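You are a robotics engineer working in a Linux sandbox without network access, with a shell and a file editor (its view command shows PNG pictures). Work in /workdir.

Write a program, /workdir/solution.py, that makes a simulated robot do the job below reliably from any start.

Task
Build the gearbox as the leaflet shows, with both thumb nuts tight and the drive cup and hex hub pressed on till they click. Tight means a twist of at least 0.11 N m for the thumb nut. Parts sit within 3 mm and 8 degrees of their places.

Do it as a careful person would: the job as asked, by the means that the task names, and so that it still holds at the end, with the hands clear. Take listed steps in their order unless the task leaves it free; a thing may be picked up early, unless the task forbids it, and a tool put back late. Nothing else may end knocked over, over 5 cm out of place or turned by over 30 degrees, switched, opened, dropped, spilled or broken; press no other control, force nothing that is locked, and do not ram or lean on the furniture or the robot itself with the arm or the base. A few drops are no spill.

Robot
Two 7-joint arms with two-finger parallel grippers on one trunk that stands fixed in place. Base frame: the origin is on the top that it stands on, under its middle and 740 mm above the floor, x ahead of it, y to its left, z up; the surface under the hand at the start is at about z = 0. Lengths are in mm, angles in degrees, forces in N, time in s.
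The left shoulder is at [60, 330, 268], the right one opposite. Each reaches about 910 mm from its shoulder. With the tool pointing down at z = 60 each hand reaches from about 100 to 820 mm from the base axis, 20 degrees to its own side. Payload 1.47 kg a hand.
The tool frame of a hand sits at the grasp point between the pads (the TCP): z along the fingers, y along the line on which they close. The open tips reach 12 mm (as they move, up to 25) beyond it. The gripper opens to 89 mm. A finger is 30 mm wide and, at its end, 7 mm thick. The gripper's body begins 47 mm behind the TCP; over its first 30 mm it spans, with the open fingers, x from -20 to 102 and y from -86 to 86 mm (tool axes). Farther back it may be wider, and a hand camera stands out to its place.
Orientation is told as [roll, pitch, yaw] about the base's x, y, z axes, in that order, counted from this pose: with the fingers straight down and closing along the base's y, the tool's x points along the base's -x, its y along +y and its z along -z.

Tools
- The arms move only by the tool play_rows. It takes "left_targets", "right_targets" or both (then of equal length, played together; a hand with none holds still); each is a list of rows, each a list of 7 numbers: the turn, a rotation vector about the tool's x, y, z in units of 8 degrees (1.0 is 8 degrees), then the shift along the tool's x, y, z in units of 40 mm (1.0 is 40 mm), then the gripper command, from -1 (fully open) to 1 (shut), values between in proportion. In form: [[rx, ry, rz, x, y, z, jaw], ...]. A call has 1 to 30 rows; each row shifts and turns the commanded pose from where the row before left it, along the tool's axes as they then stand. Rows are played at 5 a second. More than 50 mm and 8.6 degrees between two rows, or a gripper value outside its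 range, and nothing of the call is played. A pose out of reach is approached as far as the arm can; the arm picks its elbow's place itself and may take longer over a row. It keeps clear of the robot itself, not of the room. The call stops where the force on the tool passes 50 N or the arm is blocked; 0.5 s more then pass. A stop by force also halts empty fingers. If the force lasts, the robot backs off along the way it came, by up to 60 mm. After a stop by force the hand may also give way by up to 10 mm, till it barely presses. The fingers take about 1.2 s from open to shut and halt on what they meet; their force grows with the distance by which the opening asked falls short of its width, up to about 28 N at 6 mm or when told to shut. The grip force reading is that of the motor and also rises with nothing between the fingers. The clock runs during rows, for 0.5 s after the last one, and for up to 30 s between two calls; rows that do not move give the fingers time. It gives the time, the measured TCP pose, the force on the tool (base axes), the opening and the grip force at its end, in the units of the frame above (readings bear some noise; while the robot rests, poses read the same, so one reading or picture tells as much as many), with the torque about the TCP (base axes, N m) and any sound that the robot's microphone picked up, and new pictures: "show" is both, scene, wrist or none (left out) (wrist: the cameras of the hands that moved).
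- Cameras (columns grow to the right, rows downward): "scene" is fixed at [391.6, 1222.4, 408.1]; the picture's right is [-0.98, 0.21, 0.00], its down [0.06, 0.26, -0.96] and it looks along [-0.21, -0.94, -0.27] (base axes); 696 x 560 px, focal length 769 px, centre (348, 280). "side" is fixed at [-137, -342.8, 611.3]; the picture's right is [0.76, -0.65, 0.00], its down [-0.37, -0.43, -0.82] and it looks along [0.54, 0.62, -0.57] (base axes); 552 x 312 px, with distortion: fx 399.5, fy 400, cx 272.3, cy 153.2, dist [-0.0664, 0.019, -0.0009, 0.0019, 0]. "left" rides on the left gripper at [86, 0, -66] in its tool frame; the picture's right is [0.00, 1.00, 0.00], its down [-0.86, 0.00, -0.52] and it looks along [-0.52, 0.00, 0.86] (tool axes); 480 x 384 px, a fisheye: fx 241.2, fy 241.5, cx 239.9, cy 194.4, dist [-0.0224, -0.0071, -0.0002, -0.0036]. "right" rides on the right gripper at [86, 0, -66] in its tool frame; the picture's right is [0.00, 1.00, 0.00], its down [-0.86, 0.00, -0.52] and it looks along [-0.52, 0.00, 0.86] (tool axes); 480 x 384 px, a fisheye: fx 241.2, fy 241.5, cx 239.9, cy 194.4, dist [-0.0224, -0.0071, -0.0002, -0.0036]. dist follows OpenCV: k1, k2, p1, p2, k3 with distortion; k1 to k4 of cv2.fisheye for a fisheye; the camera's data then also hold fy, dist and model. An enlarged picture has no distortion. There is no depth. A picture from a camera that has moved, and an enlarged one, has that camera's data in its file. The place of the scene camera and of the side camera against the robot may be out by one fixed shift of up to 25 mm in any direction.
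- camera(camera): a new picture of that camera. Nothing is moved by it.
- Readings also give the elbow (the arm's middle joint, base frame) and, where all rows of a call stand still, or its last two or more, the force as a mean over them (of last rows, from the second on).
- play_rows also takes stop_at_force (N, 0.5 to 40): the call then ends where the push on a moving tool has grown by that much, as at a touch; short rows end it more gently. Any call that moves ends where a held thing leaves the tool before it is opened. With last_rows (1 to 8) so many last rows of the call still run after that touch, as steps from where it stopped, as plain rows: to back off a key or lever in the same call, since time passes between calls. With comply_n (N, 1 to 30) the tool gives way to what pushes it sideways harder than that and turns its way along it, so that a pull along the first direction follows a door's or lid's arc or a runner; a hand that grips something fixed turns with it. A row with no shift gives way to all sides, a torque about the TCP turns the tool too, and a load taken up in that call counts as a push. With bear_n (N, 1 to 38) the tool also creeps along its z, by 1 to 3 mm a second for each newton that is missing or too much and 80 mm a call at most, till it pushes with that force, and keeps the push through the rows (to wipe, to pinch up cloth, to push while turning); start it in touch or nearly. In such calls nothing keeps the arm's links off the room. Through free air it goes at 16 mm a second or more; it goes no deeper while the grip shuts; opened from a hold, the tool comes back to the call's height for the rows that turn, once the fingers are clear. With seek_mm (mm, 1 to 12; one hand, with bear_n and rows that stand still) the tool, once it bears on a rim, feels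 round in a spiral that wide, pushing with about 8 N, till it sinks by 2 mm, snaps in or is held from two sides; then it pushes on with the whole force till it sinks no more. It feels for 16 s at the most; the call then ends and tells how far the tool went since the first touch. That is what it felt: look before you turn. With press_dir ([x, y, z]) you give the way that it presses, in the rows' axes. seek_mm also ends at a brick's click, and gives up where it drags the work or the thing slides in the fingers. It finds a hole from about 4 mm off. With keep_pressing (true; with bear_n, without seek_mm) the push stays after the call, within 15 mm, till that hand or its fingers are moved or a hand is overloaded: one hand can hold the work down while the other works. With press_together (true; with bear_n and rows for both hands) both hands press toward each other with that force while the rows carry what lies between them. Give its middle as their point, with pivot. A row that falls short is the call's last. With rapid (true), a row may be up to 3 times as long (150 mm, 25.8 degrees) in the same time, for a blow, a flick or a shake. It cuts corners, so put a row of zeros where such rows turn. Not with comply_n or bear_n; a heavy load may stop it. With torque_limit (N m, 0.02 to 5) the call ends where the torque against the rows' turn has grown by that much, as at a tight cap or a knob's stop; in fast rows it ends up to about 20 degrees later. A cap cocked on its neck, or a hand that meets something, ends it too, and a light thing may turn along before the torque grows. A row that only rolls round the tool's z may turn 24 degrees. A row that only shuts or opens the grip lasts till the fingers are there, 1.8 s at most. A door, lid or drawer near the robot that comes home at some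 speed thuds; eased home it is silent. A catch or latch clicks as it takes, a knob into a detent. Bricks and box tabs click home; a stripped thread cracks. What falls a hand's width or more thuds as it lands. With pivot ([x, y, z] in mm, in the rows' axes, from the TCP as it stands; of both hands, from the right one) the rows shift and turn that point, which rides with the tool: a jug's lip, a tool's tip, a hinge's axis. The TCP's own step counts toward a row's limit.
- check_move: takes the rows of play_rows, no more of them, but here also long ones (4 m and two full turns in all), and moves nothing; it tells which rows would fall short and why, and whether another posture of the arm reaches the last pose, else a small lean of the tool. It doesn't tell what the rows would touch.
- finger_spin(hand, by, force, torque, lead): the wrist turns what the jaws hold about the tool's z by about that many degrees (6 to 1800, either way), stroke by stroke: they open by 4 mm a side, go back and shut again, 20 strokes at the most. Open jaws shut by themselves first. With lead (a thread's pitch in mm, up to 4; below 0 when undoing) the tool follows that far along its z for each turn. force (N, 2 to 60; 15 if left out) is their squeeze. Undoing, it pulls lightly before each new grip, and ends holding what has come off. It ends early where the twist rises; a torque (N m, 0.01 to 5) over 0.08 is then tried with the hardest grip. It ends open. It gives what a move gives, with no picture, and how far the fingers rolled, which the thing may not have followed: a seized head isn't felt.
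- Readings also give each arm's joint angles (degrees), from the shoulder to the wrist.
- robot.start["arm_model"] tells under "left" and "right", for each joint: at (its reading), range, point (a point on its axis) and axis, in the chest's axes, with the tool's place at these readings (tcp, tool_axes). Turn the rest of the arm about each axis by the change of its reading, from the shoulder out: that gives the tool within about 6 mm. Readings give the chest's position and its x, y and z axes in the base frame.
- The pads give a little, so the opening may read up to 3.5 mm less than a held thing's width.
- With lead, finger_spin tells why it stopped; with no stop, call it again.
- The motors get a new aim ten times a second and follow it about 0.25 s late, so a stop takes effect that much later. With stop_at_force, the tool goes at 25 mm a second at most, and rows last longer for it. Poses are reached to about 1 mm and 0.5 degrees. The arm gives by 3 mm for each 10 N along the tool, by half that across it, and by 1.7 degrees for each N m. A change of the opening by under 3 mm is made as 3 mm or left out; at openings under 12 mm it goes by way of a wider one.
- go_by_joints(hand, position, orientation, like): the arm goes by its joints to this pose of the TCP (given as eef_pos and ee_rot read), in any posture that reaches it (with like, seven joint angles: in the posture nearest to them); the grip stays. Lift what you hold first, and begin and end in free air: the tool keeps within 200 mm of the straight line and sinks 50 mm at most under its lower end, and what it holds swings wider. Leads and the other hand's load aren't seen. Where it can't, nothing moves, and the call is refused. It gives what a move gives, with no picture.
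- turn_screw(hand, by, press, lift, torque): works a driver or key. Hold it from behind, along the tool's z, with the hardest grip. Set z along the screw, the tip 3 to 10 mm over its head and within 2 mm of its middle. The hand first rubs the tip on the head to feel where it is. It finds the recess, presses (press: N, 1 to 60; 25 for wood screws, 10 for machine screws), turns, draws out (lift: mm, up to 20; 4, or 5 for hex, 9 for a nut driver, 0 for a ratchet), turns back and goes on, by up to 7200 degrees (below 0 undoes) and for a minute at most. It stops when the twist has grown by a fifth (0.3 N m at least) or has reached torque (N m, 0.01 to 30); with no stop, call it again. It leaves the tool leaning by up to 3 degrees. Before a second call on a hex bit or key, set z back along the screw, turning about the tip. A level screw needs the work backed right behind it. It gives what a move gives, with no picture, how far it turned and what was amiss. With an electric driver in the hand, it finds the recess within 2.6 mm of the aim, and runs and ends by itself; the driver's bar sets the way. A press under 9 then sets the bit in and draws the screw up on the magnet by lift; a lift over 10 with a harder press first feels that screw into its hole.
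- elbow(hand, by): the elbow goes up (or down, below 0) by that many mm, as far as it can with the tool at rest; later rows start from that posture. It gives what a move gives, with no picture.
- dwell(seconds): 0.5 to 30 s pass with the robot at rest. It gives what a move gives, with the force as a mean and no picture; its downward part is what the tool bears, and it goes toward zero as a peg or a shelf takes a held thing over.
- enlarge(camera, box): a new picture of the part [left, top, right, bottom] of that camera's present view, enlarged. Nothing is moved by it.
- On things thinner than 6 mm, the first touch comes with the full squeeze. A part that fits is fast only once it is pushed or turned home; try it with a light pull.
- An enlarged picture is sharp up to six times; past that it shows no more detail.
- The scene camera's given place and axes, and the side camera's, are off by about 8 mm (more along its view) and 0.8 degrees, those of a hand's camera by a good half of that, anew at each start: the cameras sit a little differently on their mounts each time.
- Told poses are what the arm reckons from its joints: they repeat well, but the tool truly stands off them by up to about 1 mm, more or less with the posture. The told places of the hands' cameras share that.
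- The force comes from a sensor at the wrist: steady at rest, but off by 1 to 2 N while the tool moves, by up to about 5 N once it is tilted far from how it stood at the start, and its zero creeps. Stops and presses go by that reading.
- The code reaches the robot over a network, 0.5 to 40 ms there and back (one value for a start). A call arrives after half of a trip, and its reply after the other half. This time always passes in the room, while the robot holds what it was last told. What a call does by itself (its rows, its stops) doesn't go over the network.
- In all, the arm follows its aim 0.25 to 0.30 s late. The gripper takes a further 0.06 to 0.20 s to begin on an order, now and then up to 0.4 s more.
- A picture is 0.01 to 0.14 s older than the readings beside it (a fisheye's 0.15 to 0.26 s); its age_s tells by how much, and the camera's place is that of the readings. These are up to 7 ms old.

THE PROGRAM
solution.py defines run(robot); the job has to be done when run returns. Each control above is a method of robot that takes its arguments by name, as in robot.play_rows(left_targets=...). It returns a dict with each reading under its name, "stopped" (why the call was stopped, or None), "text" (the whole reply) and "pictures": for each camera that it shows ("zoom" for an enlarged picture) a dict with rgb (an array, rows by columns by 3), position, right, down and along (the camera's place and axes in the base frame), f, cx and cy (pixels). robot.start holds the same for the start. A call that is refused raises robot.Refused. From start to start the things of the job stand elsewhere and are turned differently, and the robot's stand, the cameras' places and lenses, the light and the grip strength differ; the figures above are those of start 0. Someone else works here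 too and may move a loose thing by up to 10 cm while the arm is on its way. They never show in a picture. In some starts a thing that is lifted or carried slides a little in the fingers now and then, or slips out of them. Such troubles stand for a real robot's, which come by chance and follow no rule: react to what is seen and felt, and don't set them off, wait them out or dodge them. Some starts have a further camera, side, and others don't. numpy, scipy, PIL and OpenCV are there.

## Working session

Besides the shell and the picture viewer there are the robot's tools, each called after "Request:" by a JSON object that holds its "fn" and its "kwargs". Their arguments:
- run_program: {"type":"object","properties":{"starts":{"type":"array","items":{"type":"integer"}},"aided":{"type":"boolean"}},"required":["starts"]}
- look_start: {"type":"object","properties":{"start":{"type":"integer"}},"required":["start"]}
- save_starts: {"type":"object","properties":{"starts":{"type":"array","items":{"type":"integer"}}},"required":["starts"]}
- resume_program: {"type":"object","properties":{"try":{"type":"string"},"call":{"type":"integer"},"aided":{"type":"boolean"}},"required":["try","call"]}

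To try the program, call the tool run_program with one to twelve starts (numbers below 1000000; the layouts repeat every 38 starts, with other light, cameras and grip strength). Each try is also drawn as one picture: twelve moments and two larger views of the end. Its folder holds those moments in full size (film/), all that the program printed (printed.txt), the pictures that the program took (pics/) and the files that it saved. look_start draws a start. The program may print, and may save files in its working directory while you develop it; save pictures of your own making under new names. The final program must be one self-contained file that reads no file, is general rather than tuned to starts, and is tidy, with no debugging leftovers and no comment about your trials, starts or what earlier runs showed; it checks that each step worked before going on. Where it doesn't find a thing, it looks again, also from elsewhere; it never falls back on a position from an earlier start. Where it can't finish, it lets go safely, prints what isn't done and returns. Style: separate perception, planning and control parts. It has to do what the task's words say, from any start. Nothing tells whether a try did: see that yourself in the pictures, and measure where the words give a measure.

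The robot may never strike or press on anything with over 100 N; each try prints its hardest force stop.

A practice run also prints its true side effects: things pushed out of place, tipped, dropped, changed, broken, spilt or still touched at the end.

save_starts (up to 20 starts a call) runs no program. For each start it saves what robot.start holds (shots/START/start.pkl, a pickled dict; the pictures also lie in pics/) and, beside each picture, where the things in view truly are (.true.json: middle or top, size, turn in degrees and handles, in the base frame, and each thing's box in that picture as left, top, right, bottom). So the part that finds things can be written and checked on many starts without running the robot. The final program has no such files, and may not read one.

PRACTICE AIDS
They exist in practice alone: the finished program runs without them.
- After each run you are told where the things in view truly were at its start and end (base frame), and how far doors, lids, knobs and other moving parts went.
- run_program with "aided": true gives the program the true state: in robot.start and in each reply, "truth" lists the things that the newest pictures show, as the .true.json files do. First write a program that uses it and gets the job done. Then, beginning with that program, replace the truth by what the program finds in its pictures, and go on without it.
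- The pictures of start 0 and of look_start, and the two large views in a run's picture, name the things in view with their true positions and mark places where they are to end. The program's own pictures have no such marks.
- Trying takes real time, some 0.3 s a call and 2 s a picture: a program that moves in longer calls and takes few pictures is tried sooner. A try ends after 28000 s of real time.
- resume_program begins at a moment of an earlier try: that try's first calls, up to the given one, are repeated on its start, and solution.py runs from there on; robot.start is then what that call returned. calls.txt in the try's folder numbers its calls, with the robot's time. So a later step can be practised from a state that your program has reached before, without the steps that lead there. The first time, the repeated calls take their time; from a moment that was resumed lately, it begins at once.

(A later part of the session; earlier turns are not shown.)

```bash
cd /workdir && cat src/20_view.py src/25_chart.py src/30_eyes.py
```

```text
# ======================================================================================
# Perception: pictures, and fitting a shape to their edges
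# ======================================================================================

class View:
    """A picture together with its camera."""

    def __init__(self, picture, correction=np.eye(4)):
        axes = np.column_stack([picture[key] for key in ("right", "down", "along")])
        self.told = pose(picture["position"], Rotation.from_matrix(axes).as_matrix())
        self.pose = self.told @ correction
        self.rgb = np.asarray(picture["rgb"], np.float32)
        self.smooth = cv2.GaussianBlur(self.rgb, (0, 0), 0.8)
        self.height, self.width = self.rgb.shape[:2]
        self.focal = np.array([picture["f"], picture.get("fy", picture["f"])], float)
        self.centre = np.array([picture["cx"], picture["cy"]], float) - 0.5
        self.model, self.dist = picture.get("model"), picture.get("dist")
        grain = np.linalg.norm(self.smooth[::4, 2::4] - self.smooth[::4, :-2:4], axis=2)
        self.grain = max(0.4, float(np.median(grain)) / 2)
        self.maps = {}

    @property
    def eye(self):
        return self.pose[:3, 3]

    def pixels(self, local):
        """Where points given in the camera's frame show."""
        if self.model == "fisheye":
            off = np.maximum(np.hypot(local[..., 0], local[..., 1]), 1e-9)
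            angle = np.minimum(np.arctan2(off, local[..., 2]), 1.45)
            bent = angle * (1 + sum(k * angle ** (2 * i + 2) for i, k in enumerate(self.dist)))
            flat = local[..., :2] * (bent / off)[..., None]
        else:
            flat = local[..., :2] / np.maximum(local[..., 2:], 1e-3)
        return flat * self.focal + self.centre

    def project(self, points):
        return self.pixels(apply(inverse(self.pose), points))

    def inside(self, pixels, border=2):
        return np.all((pixels >= border)
                      & (pixels < np.array([self.width, self.height]) - 1 - border), axis=-1)

    def scale_at(self, point):
        """Pixels for each mm at this point, in an enlarged picture."""
        return self.focal[0] / max(30.0, (point - self.eye) @ self.pose[:3, 2])

    def sample(self, pixels):
        pixels = np.asarray(pixels, np.float32)
        return cv2.remap(self.smooth, pixels[..., 0], pixels[..., 1], cv2.INTER_LINEAR,
                         borderMode=cv2.BORDER_REPLICATE)

    def edge_maps(self, shrink):
        """How strong an edge the shrunk picture has at each pixel, for eight directions."""
        if shrink in self.maps:
            return self.maps[shrink]
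        small = cv2.resize(self.rgb, None, fx=shrink, fy=shrink, interpolation=cv2.INTER_AREA)
        small = cv2.GaussianBlur(np.log(small + 25), (0, 0), 0.7)
        dx, dy = (cv2.Sobel(small, cv2.CV_32F, *order) / 8 for order in ((1, 0), (0, 1)))
        maps = []
        for cos, sin in polygon(16, 1.0)[:8].astype(np.float32):
            across = np.linalg.norm(cos * dx + sin * dy, axis=2)
            along = np.linalg.norm(cos * dy - sin * dx, axis=2)
            strength = np.maximum(across - along, 0) ** 2
            strength /= strength + 0.04 ** 2
            maps.append(cv2.GaussianBlur(strength, (0, 0), 0.7)
                        - 0.7 * cv2.GaussianBlur(strength, (0, 0), 4))
        self.maps[shrink] = np.array(maps)
        return self.maps[shrink]


def drawn_edges(view, shape, local, blockers=(), every=1):
    """The edge points of a shape at this pose in the camera's frame that show in the view.

    Gives the points, their pixels and the edges' normals in the picture.
    """
    edges = shape.seen_edges(inverse(local)[:3, 3], every)
    points = apply(local, edges[:, :3])
    pixels = view.pixels(points)
    along = view.pixels(points + 0.1 * edges[:, 3:] @ local[:3, :3].T) - pixels
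    keep = view.inside(pixels, 4)
    for other, where in blockers:
        to_other = inverse(where) @ view.pose
        keep[keep] = ~other.hides(apply(to_other, points[keep]), to_other[:3, 3], margin=0.4)
    return edges[keep, :3], pixels[keep], unit(along[keep, ::-1] * (1, -1))


def nearest_edges(view, pixels, normals, reach):
    """For each pixel, the offset along its normal to a picture edge, and that edge's worth."""
    steps = np.arange(-np.ceil(2 * reach) - 2, np.ceil(2 * reach) + 2.5, 1.0)
    line = pixels[:, None] + normals[:, None] * steps[:, None]
    side = 1.5 * normals[:, None, ::-1] * (1, -1)
    before, after = view.sample(line - side), view.sample(line + side)
    colours = (before + view.sample(line) + after) / 3
    slope = np.linalg.norm(colours[:, 2:] - colours[:, :-2], axis=2) / 2
    askew = np.linalg.norm(after - before, axis=2)[:, 2:-2] / 3
    left, middle, right = slope[:, :-2], slope[:, 1:-1], slope[:, 2:]
    peak = (middle >= left) & (middle > right) & (askew < 0.7 * middle)
    worth = peak * middle ** 2 / (middle ** 2 + (2.5 * view.grain) ** 2)
    rank = worth * middle ** 0.35 * np.exp(-0.5 * (steps[2:-2] / reach) ** 2)
    best = np.arange(len(pixels)), rank.argmax(axis=1)
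    bend = np.minimum(left[best] - 2 * middle[best] + right[best], -1e-6)
    offset = steps[2:-2][best[1]] + np.clip(0.5 * (left[best] - right[best]) / bend, -0.5, 0.5)
    return offset, worth[best]


@dataclass
class Fit:
    """A fitted pose, and the share of its edges that the picture bears out."""
    pose: np.ndarray
    score: float


@dataclass(frozen=True, eq=False)
class Doubt:
    """How far a guess may be off: shifts along three axes and turns about them."""
    shifts: tuple
    turns: tuple
    axes: np.ndarray = field(default_factory=lambda: np.eye(3))

    def information(self, free_axis):
        covariance = np.diag(np.square(self.shifts + self.turns)).astype(float)
        covariance[3:, 3:] += 30 ** 2 * np.outer(free_axis @ self.axes, free_axis @ self.axes)
        return np.linalg.inv(covariance)


def fit_shape(view, shape, guess, doubt, blockers, spins=False):
    """Moves a guessed pose till the shape's edges lie on those of the picture."""
    frame = pose(apply(guess, shape.middle), doubt.axes)
    rest, camera = inverse(frame) @ guess, inverse(view.pose) @ frame
    prior = doubt.information(guess[:3, 2] * spins)
    change, score = np.zeros(6), 0.0
    for reach in (1.1, 0.7, 0.5, 0.3, 0.2, 0.15):
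        points, pixels, normals = drawn_edges(view, shape, camera @ nudge(change) @ rest, blockers)
        if len(points) < 25:
            return Fit(guess, 0.0)
        points = apply(rest, points)
        width = max(1.2, reach * view.scale_at(frame[:3, 3]))
        offset, worth = nearest_edges(view, pixels, normals, width)

        def misses(six):
            moved = view.pixels(apply(camera @ nudge(six), points))
            return np.sum((moved - pixels) * normals, axis=1) - offset

        slopes = np.column_stack([(misses(change + 0.01 * e) + offset) / 0.01 for e in np.eye(6)])
        matched = change
        for _ in range(5):
            now = slopes @ (change - matched) - offset
            weight = worth / (1 + (now / (0.6 * width)) ** 2) ** 2 / (2.5 * width) ** 2
            normal = slopes.T @ (slopes * weight[:, None]) + prior
            change = change - np.linalg.solve(normal, slopes.T @ (weight * now) + prior @ change)
        score = float(np.mean(worth * np.exp(-0.5 * (misses(change) / (0.8 * width)) ** 2)))
    return Fit(frame @ nudge(change) @ rest, score)


def best_of(fits):
    return max(fits, key=lambda fit: fit.score)


def sweep(view, shape, guesses, reach, cell, blockers, plane):
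    """Slides each guessed pose over a plane to where its edges match best; the best come first."""
    shrink = min(1.0, round(1 / (cell * view.scale_at(apply(guesses[0], shape.middle))), 2))
    maps = view.edge_maps(shrink)
    steps = np.arange(-int(reach / cell / 1.2), reach / cell / 1.2) * cell * 1.2
    slides = np.stack(np.meshgrid(steps, steps), axis=-1).reshape(-1, 2)
    slides = slides[np.hypot(*slides.T) <= reach] @ plane
    moves = (slides @ view.pose[:3, :3]).astype(np.float32)
    every = max(2, int(shape.size / 9))
    fits = []
    for guess in guesses:
        local = inverse(view.pose) @ guess
        points, _, normals = drawn_edges(view, shape, local, blockers, every)
        if len(points) >= 15:
            way = np.round(np.arctan2(normals[:, 1], normals[:, 0]) / np.pi * 8).astype(int) % 8
            pixels = view.pixels(apply(local, points).astype(np.float32) + moves[:, None])
            column, row = (np.clip((pixels[..., i] + 0.5) * shrink, 0, maps.shape[2 - i] - 1).astype(int)
                           for i in (0, 1))
            scores = maps[way, row, column].sum(axis=1) / (len(points) + 10)
            fits.append(Fit(pose(slides[scores.argmax()]) @ guess, float(scores.max())))
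    return sorted(fits, key=lambda fit: -fit.score)


def rivals(kind, fits, count, apart):
    """Of these ranked fits, the first few at each tilt that differ in the way they point."""
    ways = {}
    for fit in fits:
        others = ways.setdefault(round(tilt_of(fit.pose) / 20), [])
        way = fit.pose[:3, 2 if kind.round else 0]
        if (fit.score > 0.5 * fits[0].score and len(others) < count
                and all(angle_between(way, other) >= apart for other in others)):
            others.append(way)
            yield fit


def recognise(view, kind, guesses, reach, doubt, blockers):
    """The best fit of a part within reach of any guess, along the first two axes of the doubt."""
    plane = doubt.axes.T[:2]
    roughs = sweep(view, kind.plain, guesses, reach, np.clip(kind.shape.size / 30, 0.6, 1.5), blockers, plane)
    detailed = kind.round and kind.period > 0
    if detailed:
        phases = [turn("z", angle) for angle in np.arange(0, kind.period, min(kind.period / 3, 20))]
        roughs = [fit for rough in rivals(kind, roughs, 8, 0)
                  for fit in sweep(view, kind.shape, [rough.pose @ phase for phase in phases], 4.0, 0.5,
                                   blockers, plane)[:1]]
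        roughs.sort(key=lambda fit: -fit.score)
    fits = [fit_shape(view, kind.shape, rough.pose, doubt, blockers, detailed)
            for rough in list(rivals(kind, roughs, 3, 4 if detailed else 15))[:5]]
    return best_of(fits + [Fit(guesses[0], 0.0)])


def orientations(kind, tilts):
    """The tilts and yaws at which to try a part."""
    if not kind.round:
        return [(0, yaw) for yaw in np.arange(0, kind.period or 360, 4)]
    return [(tilt, yaw) for tilt in tilts for yaw in (range(0, 360, 12) if tilt % 180 else (0,))]


class Chart:
    """A wide picture laid flat on the bench, where things are spotted by their colour."""
    CELL = 2.0

    def __init__(self, view):
        self.eye = view.eye
        x, y = np.meshgrid(np.arange(-60, 660, self.CELL), self.eye[1] + np.arange(-520, 520, self.CELL),
                           indexing="ij")
        self.points = np.dstack([x, y, 0 * x])
        pixels = view.project(self.points)
        self.rgb = view.sample(pixels)
        self.seen = view.inside(pixels) & (np.linalg.norm(pixels - view.centre, axis=2) < view.focal[0])
        self.hue, self.saturation, _ = cv2.split(cv2.cvtColor(self.rgb / 255, cv2.COLOR_RGB2HSV))

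    def likeness(self, colour, radius):
        def within(values, bounds, softness):
            return np.clip(1 + np.minimum(values - bounds[0], bounds[1] - values) / softness, 0, 1)

        grey = self.rgb.mean(axis=2)
        around = cv2.medianBlur(grey.astype(np.uint8), 2 * int(np.clip(2.5 * radius, 14, 60)) + 1)
        middle = np.mean(colour.hue)
        return (self.seen * within(middle + wrap(self.hue - middle), colour.hue, 10)
                * within(self.saturation, colour.saturation, 0.1)
                * within(grey / (around + 0.5), colour.brightness, 0.25)).astype(np.float32)

    def spots(self, kind):
        """Points of the bench behind which a thing of this kind may show; the likeliest come first."""
        radius = max(solid.radius for solid in kind.plain.solids) / self.CELL
        likeness = self.likeness(kind.colour, radius)
        patch = (cv2.GaussianBlur(likeness, (0, 0), 0.55 * radius)
                 - cv2.GaussianBlur(likeness, (0, 0), 1.4 * radius))
        peaks = (patch == ndimage.maximum_filter(patch, int(2 * radius) + 1)) & (patch > 0.06)
        return self.points[peaks][np.argsort(-patch[peaks])]

    def leaflets(self):
        """The poses of the leaflets, from the straight edges at which they stand on the bench."""
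        back = int(np.searchsorted(self.points[:, 0, 0], 400))
        cool = np.log(self.rgb[back:, :, 1:].sum(axis=2) + 10)
        paper = ((cool[4:] - cool[:-4] > 0.35) & (self.saturation[back + 4:] < 0.3) & self.seen[back + 4:])
        paper = ndimage.binary_opening(paper, np.ones((1, 5)))
        columns = np.flatnonzero(paper.any(axis=0))
        front = self.points[back + 3 + paper.argmax(axis=0)[columns], columns, :2]
        poses = []
        while len(front) * self.CELL > 160:
            runs = []
            for slope in np.tan(np.radians(np.arange(-12, 12.5, 0.75))):
                offsets = front[:, 0] - slope * front[:, 1]
                near = np.abs(offsets - offsets[:, None]) < 3
                line = front[near[near.sum(axis=1).argmax()]]
                runs += np.split(line, np.flatnonzero(np.diff(line[:, 1]) > 150) + 1)
            edge = max(runs, key=len)
            if len(edge) * self.CELL < 160:
                break
            near, far = sorted(edge[[0, -1], 1], key=lambda y: abs(y - self.eye[1]))
            middle = near + np.sign(far - near) * max(LEAFLET_WIDTH, abs(far - near)) / 2
            slope, offset = np.polyfit(edge[:, 1], edge[:, 0], 1)
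            poses.append(shift(offset + slope * middle, middle)
                         @ turn("xz", (90, -np.degrees(np.arctan(slope)))))
            front = front[np.abs(front[:, 1] - middle) > LEAFLET_WIDTH / 2 + 10]
        return poses


def on_ray(eye, point, height):
    """Where the line of sight through a point passes this height."""
    return eye + (point - eye) * (height - eye[2]) / (point[2] - eye[2])


SURE = 0.4
RESTING = Doubt((4, 4, 0.7), (1, 1, 6))
ROUGH = Doubt((5, 5, 4), (1.5, 1.5, 6))
ASKEW = Doubt((5, 5, 5), (10, 10, 10))


def in_the_way(obstacles, eye, points):
    """For each point, whether any of these obstacles stands between it and the eye."""
    along = np.linspace(45, np.linalg.norm(points - eye, axis=1) - 10, 80, axis=1)
    samples = eye + unit(points - eye)[:, None] * along[..., None]
    return np.any([(obstacle.gap(samples, 3) < 3).any(axis=1) for obstacle in obstacles], axis=0)


def guesses_along(kind, eye, point, support, attitudes):
    """Poses in which a part rests at this height, with its heart on the line from the eye to a point."""
    guesses = []
    for tilt, yaw in attitudes:
        resting = kind.resting(tilt, yaw, support * UP)
        heart = apply(resting, kind.heart)
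        guesses.append(pose(on_ray(eye, point, heart[2]) - heart) @ resting)
    return guesses


def same_spin(kind, found, guess):
    """The found pose, of a round part turned about its axis to be most like the guess."""
    if not kind.round:
        return found
    return pose(found[:3, 3], turn_onto(guess[:3, 2], found[:3, 2]) @ guess[:3, :3])


def camera_correction(sightings):
    """How a camera sits off its told place, from views of one thing that stands level on the bench.

    Each sighting is the told pose of the camera, and the thing's pose in the camera's frame.
    """
    seen = sightings[0][0] @ sightings[0][1]
    level = shift(*seen[:2, 3]) @ turn("z", heading(seen[:3, 0]))

    def misses(x):
        thing = level @ nudge(x[6:])
        return np.concatenate(
            [six_of(inverse(thing) @ told @ nudge(x[:6]) @ local) / (0.2, 0.2, 0.3, 0.3, 0.3, 0.12)
             for told, local in sightings] + [x / (4, 4, 4, 0.4, 0.4, 0.4, 99, 99, 0.4, 0.1, 0.1, 99)])

    best = least_squares(misses, np.zeros(12))
    return nudge(best.x[:6]), level @ nudge(best.x[6:]), float(np.abs(best.fun).max())


class Eyes:
    """The cameras on the hands. What they see is noted on the bench."""

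    def __init__(self, robot, arms, bench):
        self.robot, self.arms, self.bench = robot, arms, bench
        self.corrections = {}

    def view(self, hand, picture):
        return View(picture, self.corrections.get(hand, np.eye(4)))

    def wide(self, hand):
        return self.view(hand, self.robot.camera(camera=hand)["pictures"][hand])

    def close(self, hand, point, radius):
        """An enlarged view of what lies within this radius of a point."""
        arm = self.arms[hand]
        local = apply(inverse(arm.tool @ arm.mount @ self.corrections.get(hand, np.eye(4))), point)
        middle, half = arm.lens.pixels(local), arm.lens.focal[0] * radius / np.linalg.norm(local)
        if not arm.lens.inside(middle):
            raise Failed(f"the {hand} camera does not look that way")
        box = np.clip([middle - half, middle + half], 0, (arm.lens.width, arm.lens.height))
        return self.view(hand, self.robot.enlarge(camera=hand, box=box.ravel().tolist())["pictures"]["zoom"])

    def blockers(self, view, point, radius, but=None):
        """The fingers, and the known things that may hide part of what lies round this point."""
        shapes = [each for arm in self.arms.values() for each in arm.shapes()]
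        shapes += [(self.bench.model(thing.kind).plain, thing.pose) for thing in self.bench.things if thing is not but]
        way = unit(point - view.eye)
        return [(shape, where) for shape, where in shapes
                if np.linalg.norm(np.cross(apply(where, shape.middle) - view.eye, way)) < shape.size + radius]

    def doubt(self, hand):
        return RESTING if hand in self.corrections else ROUGH

    # ---- finding things ----

    def find_leaflets(self, hand):
        view = self.wide(hand)
        for leaflet in Chart(view).leaflets():
            same = [distance(leaflet[:3, 3], other[:3, 3]) < LEAFLET_WIDTH / 2 for other in self.bench.leaflets]
            if not any(same):
                self.bench.leaflets.append(leaflet)
            elif abs(leaflet[1, 3] - view.eye[1]) < 290:
                self.bench.leaflets[same.index(True)] = leaflet

    def search(self, hand, kinds, askew=False):
        """Looks from where the hand stands for what is missing of these kinds."""
        chart = Chart(self.wide(hand))
        for kind in kinds:
            tries = self.bench.missing(kind) + 3
            for spot in self.open_spots(chart, kind)[:tries]:
                if self.bench.missing(kind):
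                    fit = self.identify(hand, kind, on_ray(chart.eye, spot, 10.0), askew)
                    if fit.score > SURE and not self.bench.is_known(kind, fit.pose):
                        self.bench.things.append(Thing(kind, fit.pose))

    def open_spots(self, chart, kind):
        """The chart's spots for this kind that are not accounted for by anything known."""
        spots = chart.spots(self.bench.model(kind)) if self.bench.missing(kind) else np.empty((0, 3))
        if self.bench.base or self.bench.span:
            low, high = self.bench.span or [self.bench.heart(self.bench.base)[1] + way * 350 for way in (-1, 1)]
            spots = spots[(spots[:, 1] > low - 250) & (spots[:, 1] < high + 200)]
        known = [Obstacle(thing.kind.plain, thing.pose, -2.0) for thing in self.bench.things if thing.kind.round]
        known += [Obstacle(kind.plain, self.bench.base.pose @ seat.pose(z)) for seat, z in self.bench.built.items()
                  if seat.kind is kind and self.bench.base]
        robot = [each for arm in self.arms.values() for each in (arm.body(), arm.kinematics.stand)]
        spots = spots[:60]
        return spots[~in_the_way(known + robot + self.bench.furniture(), chart.eye, spots)] if len(spots) else spots

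    def identify(self, hand, kind, point, askew):
        """The best fit of a part of this kind that shows near a point."""
        model = self.bench.model(kind)
        reach = 18 + model.shape.size / 5
        radius = max(62, 1.15 * model.shape.size + reach)
        view = self.close(hand, point, radius)
        blockers = self.blockers(view, point, radius)
        fit = self.fit_resting(hand, view, kind, point, reach, orientations(model, model.rests), blockers)
        if fit.score < SURE and askew:
            fit = best_of([fit, self.fit_askew(view, kind, point, reach, blockers)])
        if fit.score > 0.7 * SURE:
            fit = best_of([fit, recognise(view, model, [fit.pose], reach / 2, self.doubt(hand), blockers)])
        return self.maybe_askew(view, model, fit, blockers)

    def fit_resting(self, hand, view, kind, point, reach, attitudes, blockers):
        model = self.bench.model(kind)
        supports = self.bench.supports(kind, view.eye, point) if kind.sections else [0.0]
        return best_of([recognise(view, model, guesses_along(model, view.eye, point, support, attitudes),
                                  reach, self.doubt(hand), blockers) for support in supports])

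    def fit_askew(self, view, kind, point, reach, blockers):
        model = self.bench.model(kind)
        attitudes = list(itertools.product(range(12, 180 if kind.round else 40, 15), range(0, 360, 18)))
        return best_of([recognise(view, model, guesses_along(model, view.eye, point, support, attitudes),
                                  reach, ASKEW, blockers)
                        for support in self.bench.supports(kind, view.eye, point)[:2]])

    @staticmethod
    def maybe_askew(view, model, fit, blockers):
        """The fit, or one that is free to lean and to lie higher if that is clearly better."""
        if fit.score < 0.5 * SURE:
            return fit
        free = fit_shape(view, model.shape, fit.pose, ASKEW, blockers, model.round)
        return free if free.score > fit.score + 0.08 else fit

    # ---- measuring known things ----

    def measure(self, hand, thing):
        """Gives a close view of a known thing, and the best fit near its noted pose."""
        model, heart = self.bench.model(thing.kind), self.bench.heart(thing)
        radius = max(50, model.shape.size + 15)
        view = self.close(hand, heart, radius)
        blockers = self.blockers(view, heart, radius, thing)
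        axis = thing.pose[:3, 2 if model.round else 0]
        tilt = min(model.rests, key=lambda rest: abs(rest - tilt_of(thing.pose)))
        attitudes = [(tilt, heading(axis) + off) for off in ((0, -5, 5) if tilt % 180 or not model.round else (0,))]
        if model.round or thing.kind is COVER:
            fit = self.fit_resting(hand, view, thing.kind, heart, 12, attitudes, blockers)
        else:
            fit = recognise(view, model, guesses_along(model, view.eye, heart, 0, attitudes), 16, self.doubt(hand), blockers)
        if fit.score < SURE or abs(tilt - tilt_of(thing.pose)) > 4:
            fit = best_of([fit, recognise(view, model, [thing.pose], 12, ASKEW, blockers)])
        return view, self.maybe_askew(view, model, fit, blockers)

    def check(self, hand, thing):
        """Notes where a known thing now stands. If it has gone, looks round for it."""
        _, fit = self.measure(hand, thing)
        moved = distance(apply(fit.pose, self.bench.model(thing.kind).heart), self.bench.heart(thing))
        if fit.score > SURE and moved > 7:
            thing.pose = fit.pose
            _, fit = self.measure(hand, thing)
        if fit.score > SURE:
            thing.pose = fit.pose
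            return
        self.bench.things.remove(thing)
        self.search(hand, [thing.kind])
        raise Lost(f"the {thing.kind.name} is not where it was", self.bench.heart(thing))

    def check_load(self, hand):
        """Gives the pose in which the part lies in the fingers, or None if it does not show there."""
        arm = self.arms[hand]
        model, hold = arm.load.model, arm.load.hold
        guess = arm.tool @ inverse(hold.tool)
        view = self.close(hand, apply(guess, model.shape.middle), max(42, model.shape.size + 10))
        blockers = fingers(arm.tool, hold.width)
        pads = arm.tool @ shift(z=tip_reach(hold.width) - 6)
        doubt = Doubt((1.5, 1.5, 0.5), (0.7, 0.7, 3), arm.tool[:3, [2, 0, 1]])
        for swings, reach in (((0,), 4), (range(-36, 37, 6), 14)):
            guesses = [pads @ turn("y", swing) @ inverse(pads) @ guess for swing in swings]
            fit = recognise(view, model, guesses, reach, doubt, blockers)
            if fit.score > SURE + 0.1 * (len(swings) == 1):
                return same_spin(model, fit.pose, guess)
        return None

    def seated_height(self, hand, seat):
        """The height at which the part that is noted in this seat stands there, or None if it doesn't."""
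        base, noted = self.bench.base, self.bench.built[seat]
        guess = base.pose @ seat.pose(noted)
        middle = apply(guess, seat.kind.shape.middle)
        view = self.close(hand, middle, max(45, seat.kind.shape.size + 12))
        blockers = self.blockers(view, middle, 20, base) + [(self.bench.stack(without=seat), base.pose)]
        sliding = Doubt((0.6, 0.6, 3), (1.5, 1.5, 3))
        fit = best_of([recognise(view, seat.kind, [shift(z=z) @ guess], 2.5, sliding, blockers) for z in (0, 2.5, -2.5)])
        found = inverse(base.pose) @ fit.pose
        centred = np.hypot(*(apply(found, seat.kind.heart) - apply(seat.pose(), seat.kind.heart))[:2]) < 2.0
        return found[2, 3] if fit.score > 0.8 * SURE and centred and tilt_of(found) < 6 else None

    # ---- the cameras' own places ----

    def sight_base(self, hand):
        """One sighting of the base, from which to work out how the camera sits on its mount."""
        view, fit = self.measure(hand, self.bench.base)
        if fit.score < SURE:
            return None
        free = fit_shape(view, self.bench.assembly.shape, fit.pose, ROUGH,
                         self.blockers(view, fit.pose[:3, 3], 80, self.bench.base))
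        return view.told, inverse(view.pose) @ free.pose

    def calibrate(self, hand, sightings):
        correction, base, miss = camera_correction(sightings)
        if miss > 5:
            raise Lost("the views of the base do not agree", base[:3, 3])
        self.corrections[hand], self.bench.base.pose = correction, base
```

```bash
cd /workdir && cat tools/mock.py tools/b.sh tools/vis.py tools/lay.py; cat /tmp/dbg.py; ls runs | tail -30; nproc
```

```text
"""Offline check of the planner: a kinematic robot and all-knowing eyes."""
import sys,time; sys.path.insert(0,'/workdir/tools')
from vis import *; from lay import *
S=load(); np.set_printoptions(suppress=True,precision=1,linewidth=200)
N={'gearbox base':S.BASE,'gearbox cover':S.COVER,'input gear':S.INPUT,'cluster gear':S.CLUSTER,'output gear':S.OUTPUT,'thumb nut':S.NUT,'drive cup':S.CUP,'hex hub':S.HUB,'skate bearing':S.BEARING,'bearing rack':S.BEARING_RACK,'gear rack':S.GEAR_RACK}
def truth(s):
    T=layout(s); out=[]; L=[]
    for t in T:
        k=N.get(t['name'])
        if t['name']=='leaflet': L.append(S.shift(t['centre'][0]-96,t['centre'][1])@S.turn('xz',(90,t['yaw']+90)))
        if not k: continue
        yaw=t['yaw']+(90 if k is S.GEAR_RACK else 0)
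        if t['tilt']>5: yaw=np.random.uniform(0,360)
        tilt=min(k.rests,key=lambda r:abs(r-t['tilt']))
        P=k.resting(tilt,yaw,(0,0,t['foot_top_z'][0])); m=S.apply(P,k.shape.middle)
        out.append(S.Thing(k,S.shift(*(np.array(t['centre'][:2])-m[:2]))@P))
    B=[t for t in out if t.kind is S.BEARING]
    if not any(t.kind is S.BEARING_RACK for t in out) and len(B)==6:
        y=[t['yaw'] for t in T if t['name']=='skate bearing'][0]; out.append(S.Thing(S.BEARING_RACK,S.shift(*np.mean([b.pose[:2,3] for b in B],0))@S.turn('z',y)))
    if not L:
        ys=[t.pose[1,3] for t in out]; y=(min(ys)+max(ys))/2; x=max(525,0)
        for dy in (0,60,-60,130,-130):
            P=S.shift(x,y+dy)@S.turn('xz',(90,0))
            if min(S.Obstacle(S.LEAFLET,P).gap(S.apply(t.pose,t.kind.shape.hull),999).min() for t in out)>15: break
        L=[P]
    return out,L
class Robot:
    class Refused(Exception): pass
    def __init__(s,n):
        s.start=start(n); s.K={h:S.Kinematics(s.start['arm_model'][h],np.array(s.start['chest position'])) for h in S.HANDS}
        s.q={h:np.array(s.start[h+'_joint angles']) for h in S.HANDS}; s.T={h:S.tool_pose(s.start[h+'_eef_pos'],s.start[h+'_ee_rot']) for h in S.HANDS}
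        s.w={h:88.8 for h in S.HANDS}; s.want={h:0 for h in S.HANDS}; s.n=0; s.tw=0; s.swings=0
    def reply(s):
        r={'stopped':None,'text':'heard: snap'}; s.n+=1
        for h in S.HANDS: r.update({h+'_eef_pos':s.T[h][:3,3].copy(),h+'_ee_rot':S.orientation_of(s.T[h]),h+'_joint angles':s.q[h].copy(),h+'_grip_width':s.w[h],h+'_ft_torque':[0,0,0]})
        return r
    def camera(s,camera): return s.start
    def dwell(s,seconds): return s.reply()
    def go_by_joints(s,hand,position,orientation,like):
        s.T[hand]=S.tool_pose(position,orientation); s.q[hand]=np.array(like); s.swings+=1; return s.reply()
    def play_rows(s,left_targets=None,right_targets=None,**k):
        h='left' if left_targets else 'right'
        for r in left_targets or right_targets:
            assert np.linalg.norm(r[3:6])*40<=50 and (np.linalg.norm(r[:3])*8<=8.6 or abs(r[2])*8<=24 and abs(r[0])+abs(r[1])<1e-6),r
            s.T[h]=s.T[h]@S.nudge(np.r_[np.array(r[3:6])*40,np.array(r[:3])*8]); s.w[h]=max((1-r[6])*44.4,s.want[h] if r[6]==1 else 0)
        q,ok=s.K[h].solve(s.T[h][None],s.q[h][None]); s.q[h]=q[0]
        if not ok[0]: print('   !! rows end out of range',h,q[0])
        return s.reply()
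def make(n,things=None,verbose=False):
    R=Robot(n); J=S.Job(R); W,L=truth(n); log=[]
    if things: things(W)
    E=J.eyes; B=J.bench
    def search(hand,kinds,askew=False):
        for t in list(W):
            if t.kind in kinds and B.missing(t.kind): B.things.append(t); W.remove(t)
    E.search=search; E.find_leaflets=lambda h:B.leaflets.__setitem__(slice(None),L)
    E.check=lambda h,t:None; E.sight_base=lambda h:1; E.calibrate=lambda h,s:E.corrections.__setitem__(h,np.eye(4))
    E.check_load=lambda h:J.arms[h].tool@S.inverse(J.arms[h].load.hold.tool)
    E.seated_height=lambda h,seat:{S.NUT:43,S.CUP:44.6,S.HUB:44.6}.get(seat.kind,seat.home)
    c=J.close_on
    def close_on(stop,width,what):
        R.want[stop.hand]=width; log.append(f"{what.split()[-1][:4]}:{stop.hand[0]}{S.leans_of(stop.at.tool[None])[0]:.0f}"); c(stop,width,what); R.want[stop.hand]=0; R.w[stop.hand]=width; R.want[stop.hand]=width
    J.close_on=close_on
    lo=J.lower
    def lower(arm,seat,stop): log[-1]+=f">{S.leans_of(stop.at.tool[None])[0]:.0f}"; return lo(arm,seat,stop)
    J.lower=lower
    sd=J.set_down
    def set_down(arm,goals=None): sd(arm,goals); log[-1]+=f">REST{S.tilt_of(B.things[-1].pose):.0f}"
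    J.set_down=set_down
    def run_down(stop,arc): log.append(f'arc{arc:.0f}'); J.arms[stop.hand].move(stop.at.tool)
    J.run_down=run_down
    return R,J,W,log
if __name__=='__main__':
    for n in map(int,sys.argv[1:] or range(38)):
        np.random.seed(n); R,J,W,log=make(n); t=time.time()
        miss=[k.name for k in S.KINDS if sum(w.kind is k for w in W)<k.count and k.sections]
        if miss: print(n,'truth lacks',miss); continue
        J.run(); print(n,f'{time.time()-t:.0f}s calls {R.n} swings {R.swings}',' '.join(l for l in log if not l.endswith('0>0') or len(l.split(':')[1])>4),flush=True)
cd /workdir; cat old/src_ctx3/*.py tools/lib0.py tools/lib1.py /tmp/main.py > solution.py; python -c "import solution"; date
import sys,pickle,glob,types,os
import numpy as np, cv2
sys.path.insert(0,'/workdir/tools')
from pm import sheet
def load(upto='99'):
    src=''.join(open(f).read() for f in sorted(glob.glob('/workdir/src/*.py')) if os.path.basename(f)[:2]<=upto)
    open('/tmp/sol_mod.py','w').write(src)
    m=types.ModuleType('sol'); sys.modules['sol']=m
    exec(compile(src,'/tmp/sol_mod.py','exec'),m.__dict__); return m
def overlay(S,view,items,zoom=1,blockers=(),gain=1.3):
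    im=np.clip(view.rgb*gain,0,255).astype(np.uint8)
    if zoom!=1: im=cv2.resize(im,None,fx=zoom,fy=zoom,interpolation=cv2.INTER_CUBIC)
    for shape,P in items:
        pts,px,n=S.drawn_edges(view,shape,S.inverse(view.pose)@P,blockers)
        for p in (px+.5)*zoom-.5: cv2.circle(im,tuple(int(round(x*16)) for x in p),10,(255,0,255),-1,cv2.LINE_AA,4)
    return im
def ortho(S,view,P,z,xr,yr,res=8,grid=5):
    X,Y=np.meshgrid(np.arange(*xr,1/res),np.arange(yr[1],yr[0],-1/res))
    im=np.clip(view.sample(view.project(S.apply(P,np.dstack([X,Y,0*X+z]))))*1.3,0,255).astype(np.uint8)
    for x in range(int(np.ceil(xr[0]/grid))*grid,int(xr[1]),grid):
        for y in range(int(np.ceil(yr[0]/grid))*grid,int(yr[1]),grid):
            cv2.circle(im,(int((x-xr[0])*res),int((yr[1]-y)*res)),2 if x%(2*grid)==0 and y%(2*grid)==0 else 1,(255,255,0) if x and y else (255,0,0),-1)
    return im
import pickle,json,glob,numpy as np
def layout(s):
    T=[]
    for f in sorted(glob.glob(f'/workdir/shots/{s}/pics/*.true.json')):
        for t in json.load(open(f))['things']:
            if not any(u['name']==t['name'] and u['centre']==t['centre'] for u in T): T.append(t)
    return T
def start(s): return pickle.load(open(f'/workdir/shots/{s}/start.pkl','rb'))
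import sys; sys.path.insert(0,'/workdir/tools')
from mock import *
n=int(sys.argv[1]); np.random.seed(n); R,J,W,log=make(n); P=J.planner; r0=P.route
def route(hand,goal,o=None):
    r=r0(hand,goal,o)
    if r or o: return r
    else:
        arm=J.arms[hand]; obs=P.fixtures()+J.bench.loose()+[J.arms[S.other_hand(hand)].body()]
        print(hand,'from',arm.tool[:3,3],arm.joints,'to',goal.tool[:3,3],goal.joints,'other',J.arms[S.other_hand(hand)].tool[:3,3],'base',J.bench.base and J.bench.base.pose[:3,3],log)
        L=P.route_leeway(hand,S.between(arm.joints,goal.joints),obs)
        for k,l in enumerate(L):
            if l.min()<3: print(k,len(obs),(type(obs[k-1].shape).__name__,obs[k-1].shape.middle,obs[k-1].pose[:3,3]) if 0<k<=len(obs) else '',l[::max(1,len(l)//14)],l[-1])
        sys.exit()
P.route=route; J.run()
011_start1
011_start12
011_start16
011_start2
011_start22
011_start25
011_start3
011_start31
011_start36
011_start37
011_start5
012_start9
013_start9
014_start9
015_start9
016_start9
017_start9
018_start9
019_start39
019_start42
019_start45
019_start49
019_start51
019_start56
019_start57
019_start59
019_start64
019_start65
019_start70
019_start73
2
```

```bash
cd /workdir && ls runs/018_start9 | head -20; ls runs/018_start9/pics | head; head -5 runs/018_start9/calls.txt; cat tools/pm.py; git status 2>&1 | head -5; python --version
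```

```text
calls.txt
film
film.png
log.txt
pics
pics.pkl
printed.txt
solution.py
230_zoom.json
230_zoom.png
236_zoom.json
236_zoom.png
264_scene.json
264_scene.png
272_scene.json
272_scene.png
274_scene.json
274_scene.png
1 3.2 s go_by_joints
2 4.3 s dwell
3 4.3 s enlarge
4 5.9 s play_rows
5 7.5 s go_by_joints
import sys,pickle
from PIL import Image, ImageDraw
import numpy as np
def sheet(ims,out,cols=4,size=None,labels=None,gain=1.0):
    ims=[Image.fromarray(np.clip(np.asarray(i,float)*gain,0,255).astype(np.uint8)) for i in ims]
    if size: ims=[i.resize((size,int(i.height*size/i.width)),Image.LANCZOS) for i in ims]
    w=max(i.width for i in ims);h=max(i.height for i in ims); rows=(len(ims)+cols-1)//cols
    M=Image.new('RGB',(w*cols,h*rows)); d=ImageDraw.Draw(M)
    for k,i in enumerate(ims):
        M.paste(i,((k%cols)*w,(k//cols)*h))
        if labels: d.text(((k%cols)*w+3,(k//cols)*h+3),str(labels[k]),fill=(255,255,0))
    M.save(out)
if __name__=='__main__':
    P=pickle.load(open(sys.argv[1]+'/pics.pkl','rb')); cols=int(sys.argv[2]); size=int(sys.argv[3]) or None
    idx=[]
    for a in sys.argv[4:]:
        idx+=list(range(int(a.split('-')[0]),int(a.split('-')[1])+1)) if '-' in a else [int(a)]
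    idx=[i for i in idx if i<len(P)]
    sheet([P[i]['rgb'] for i in idx],'/workdir/v/a.png',cols,size,[f"{i} {P[i]['tag']}" for i in idx],1.3)
bash: line 122: git: command not found
Python 3.13.15
```

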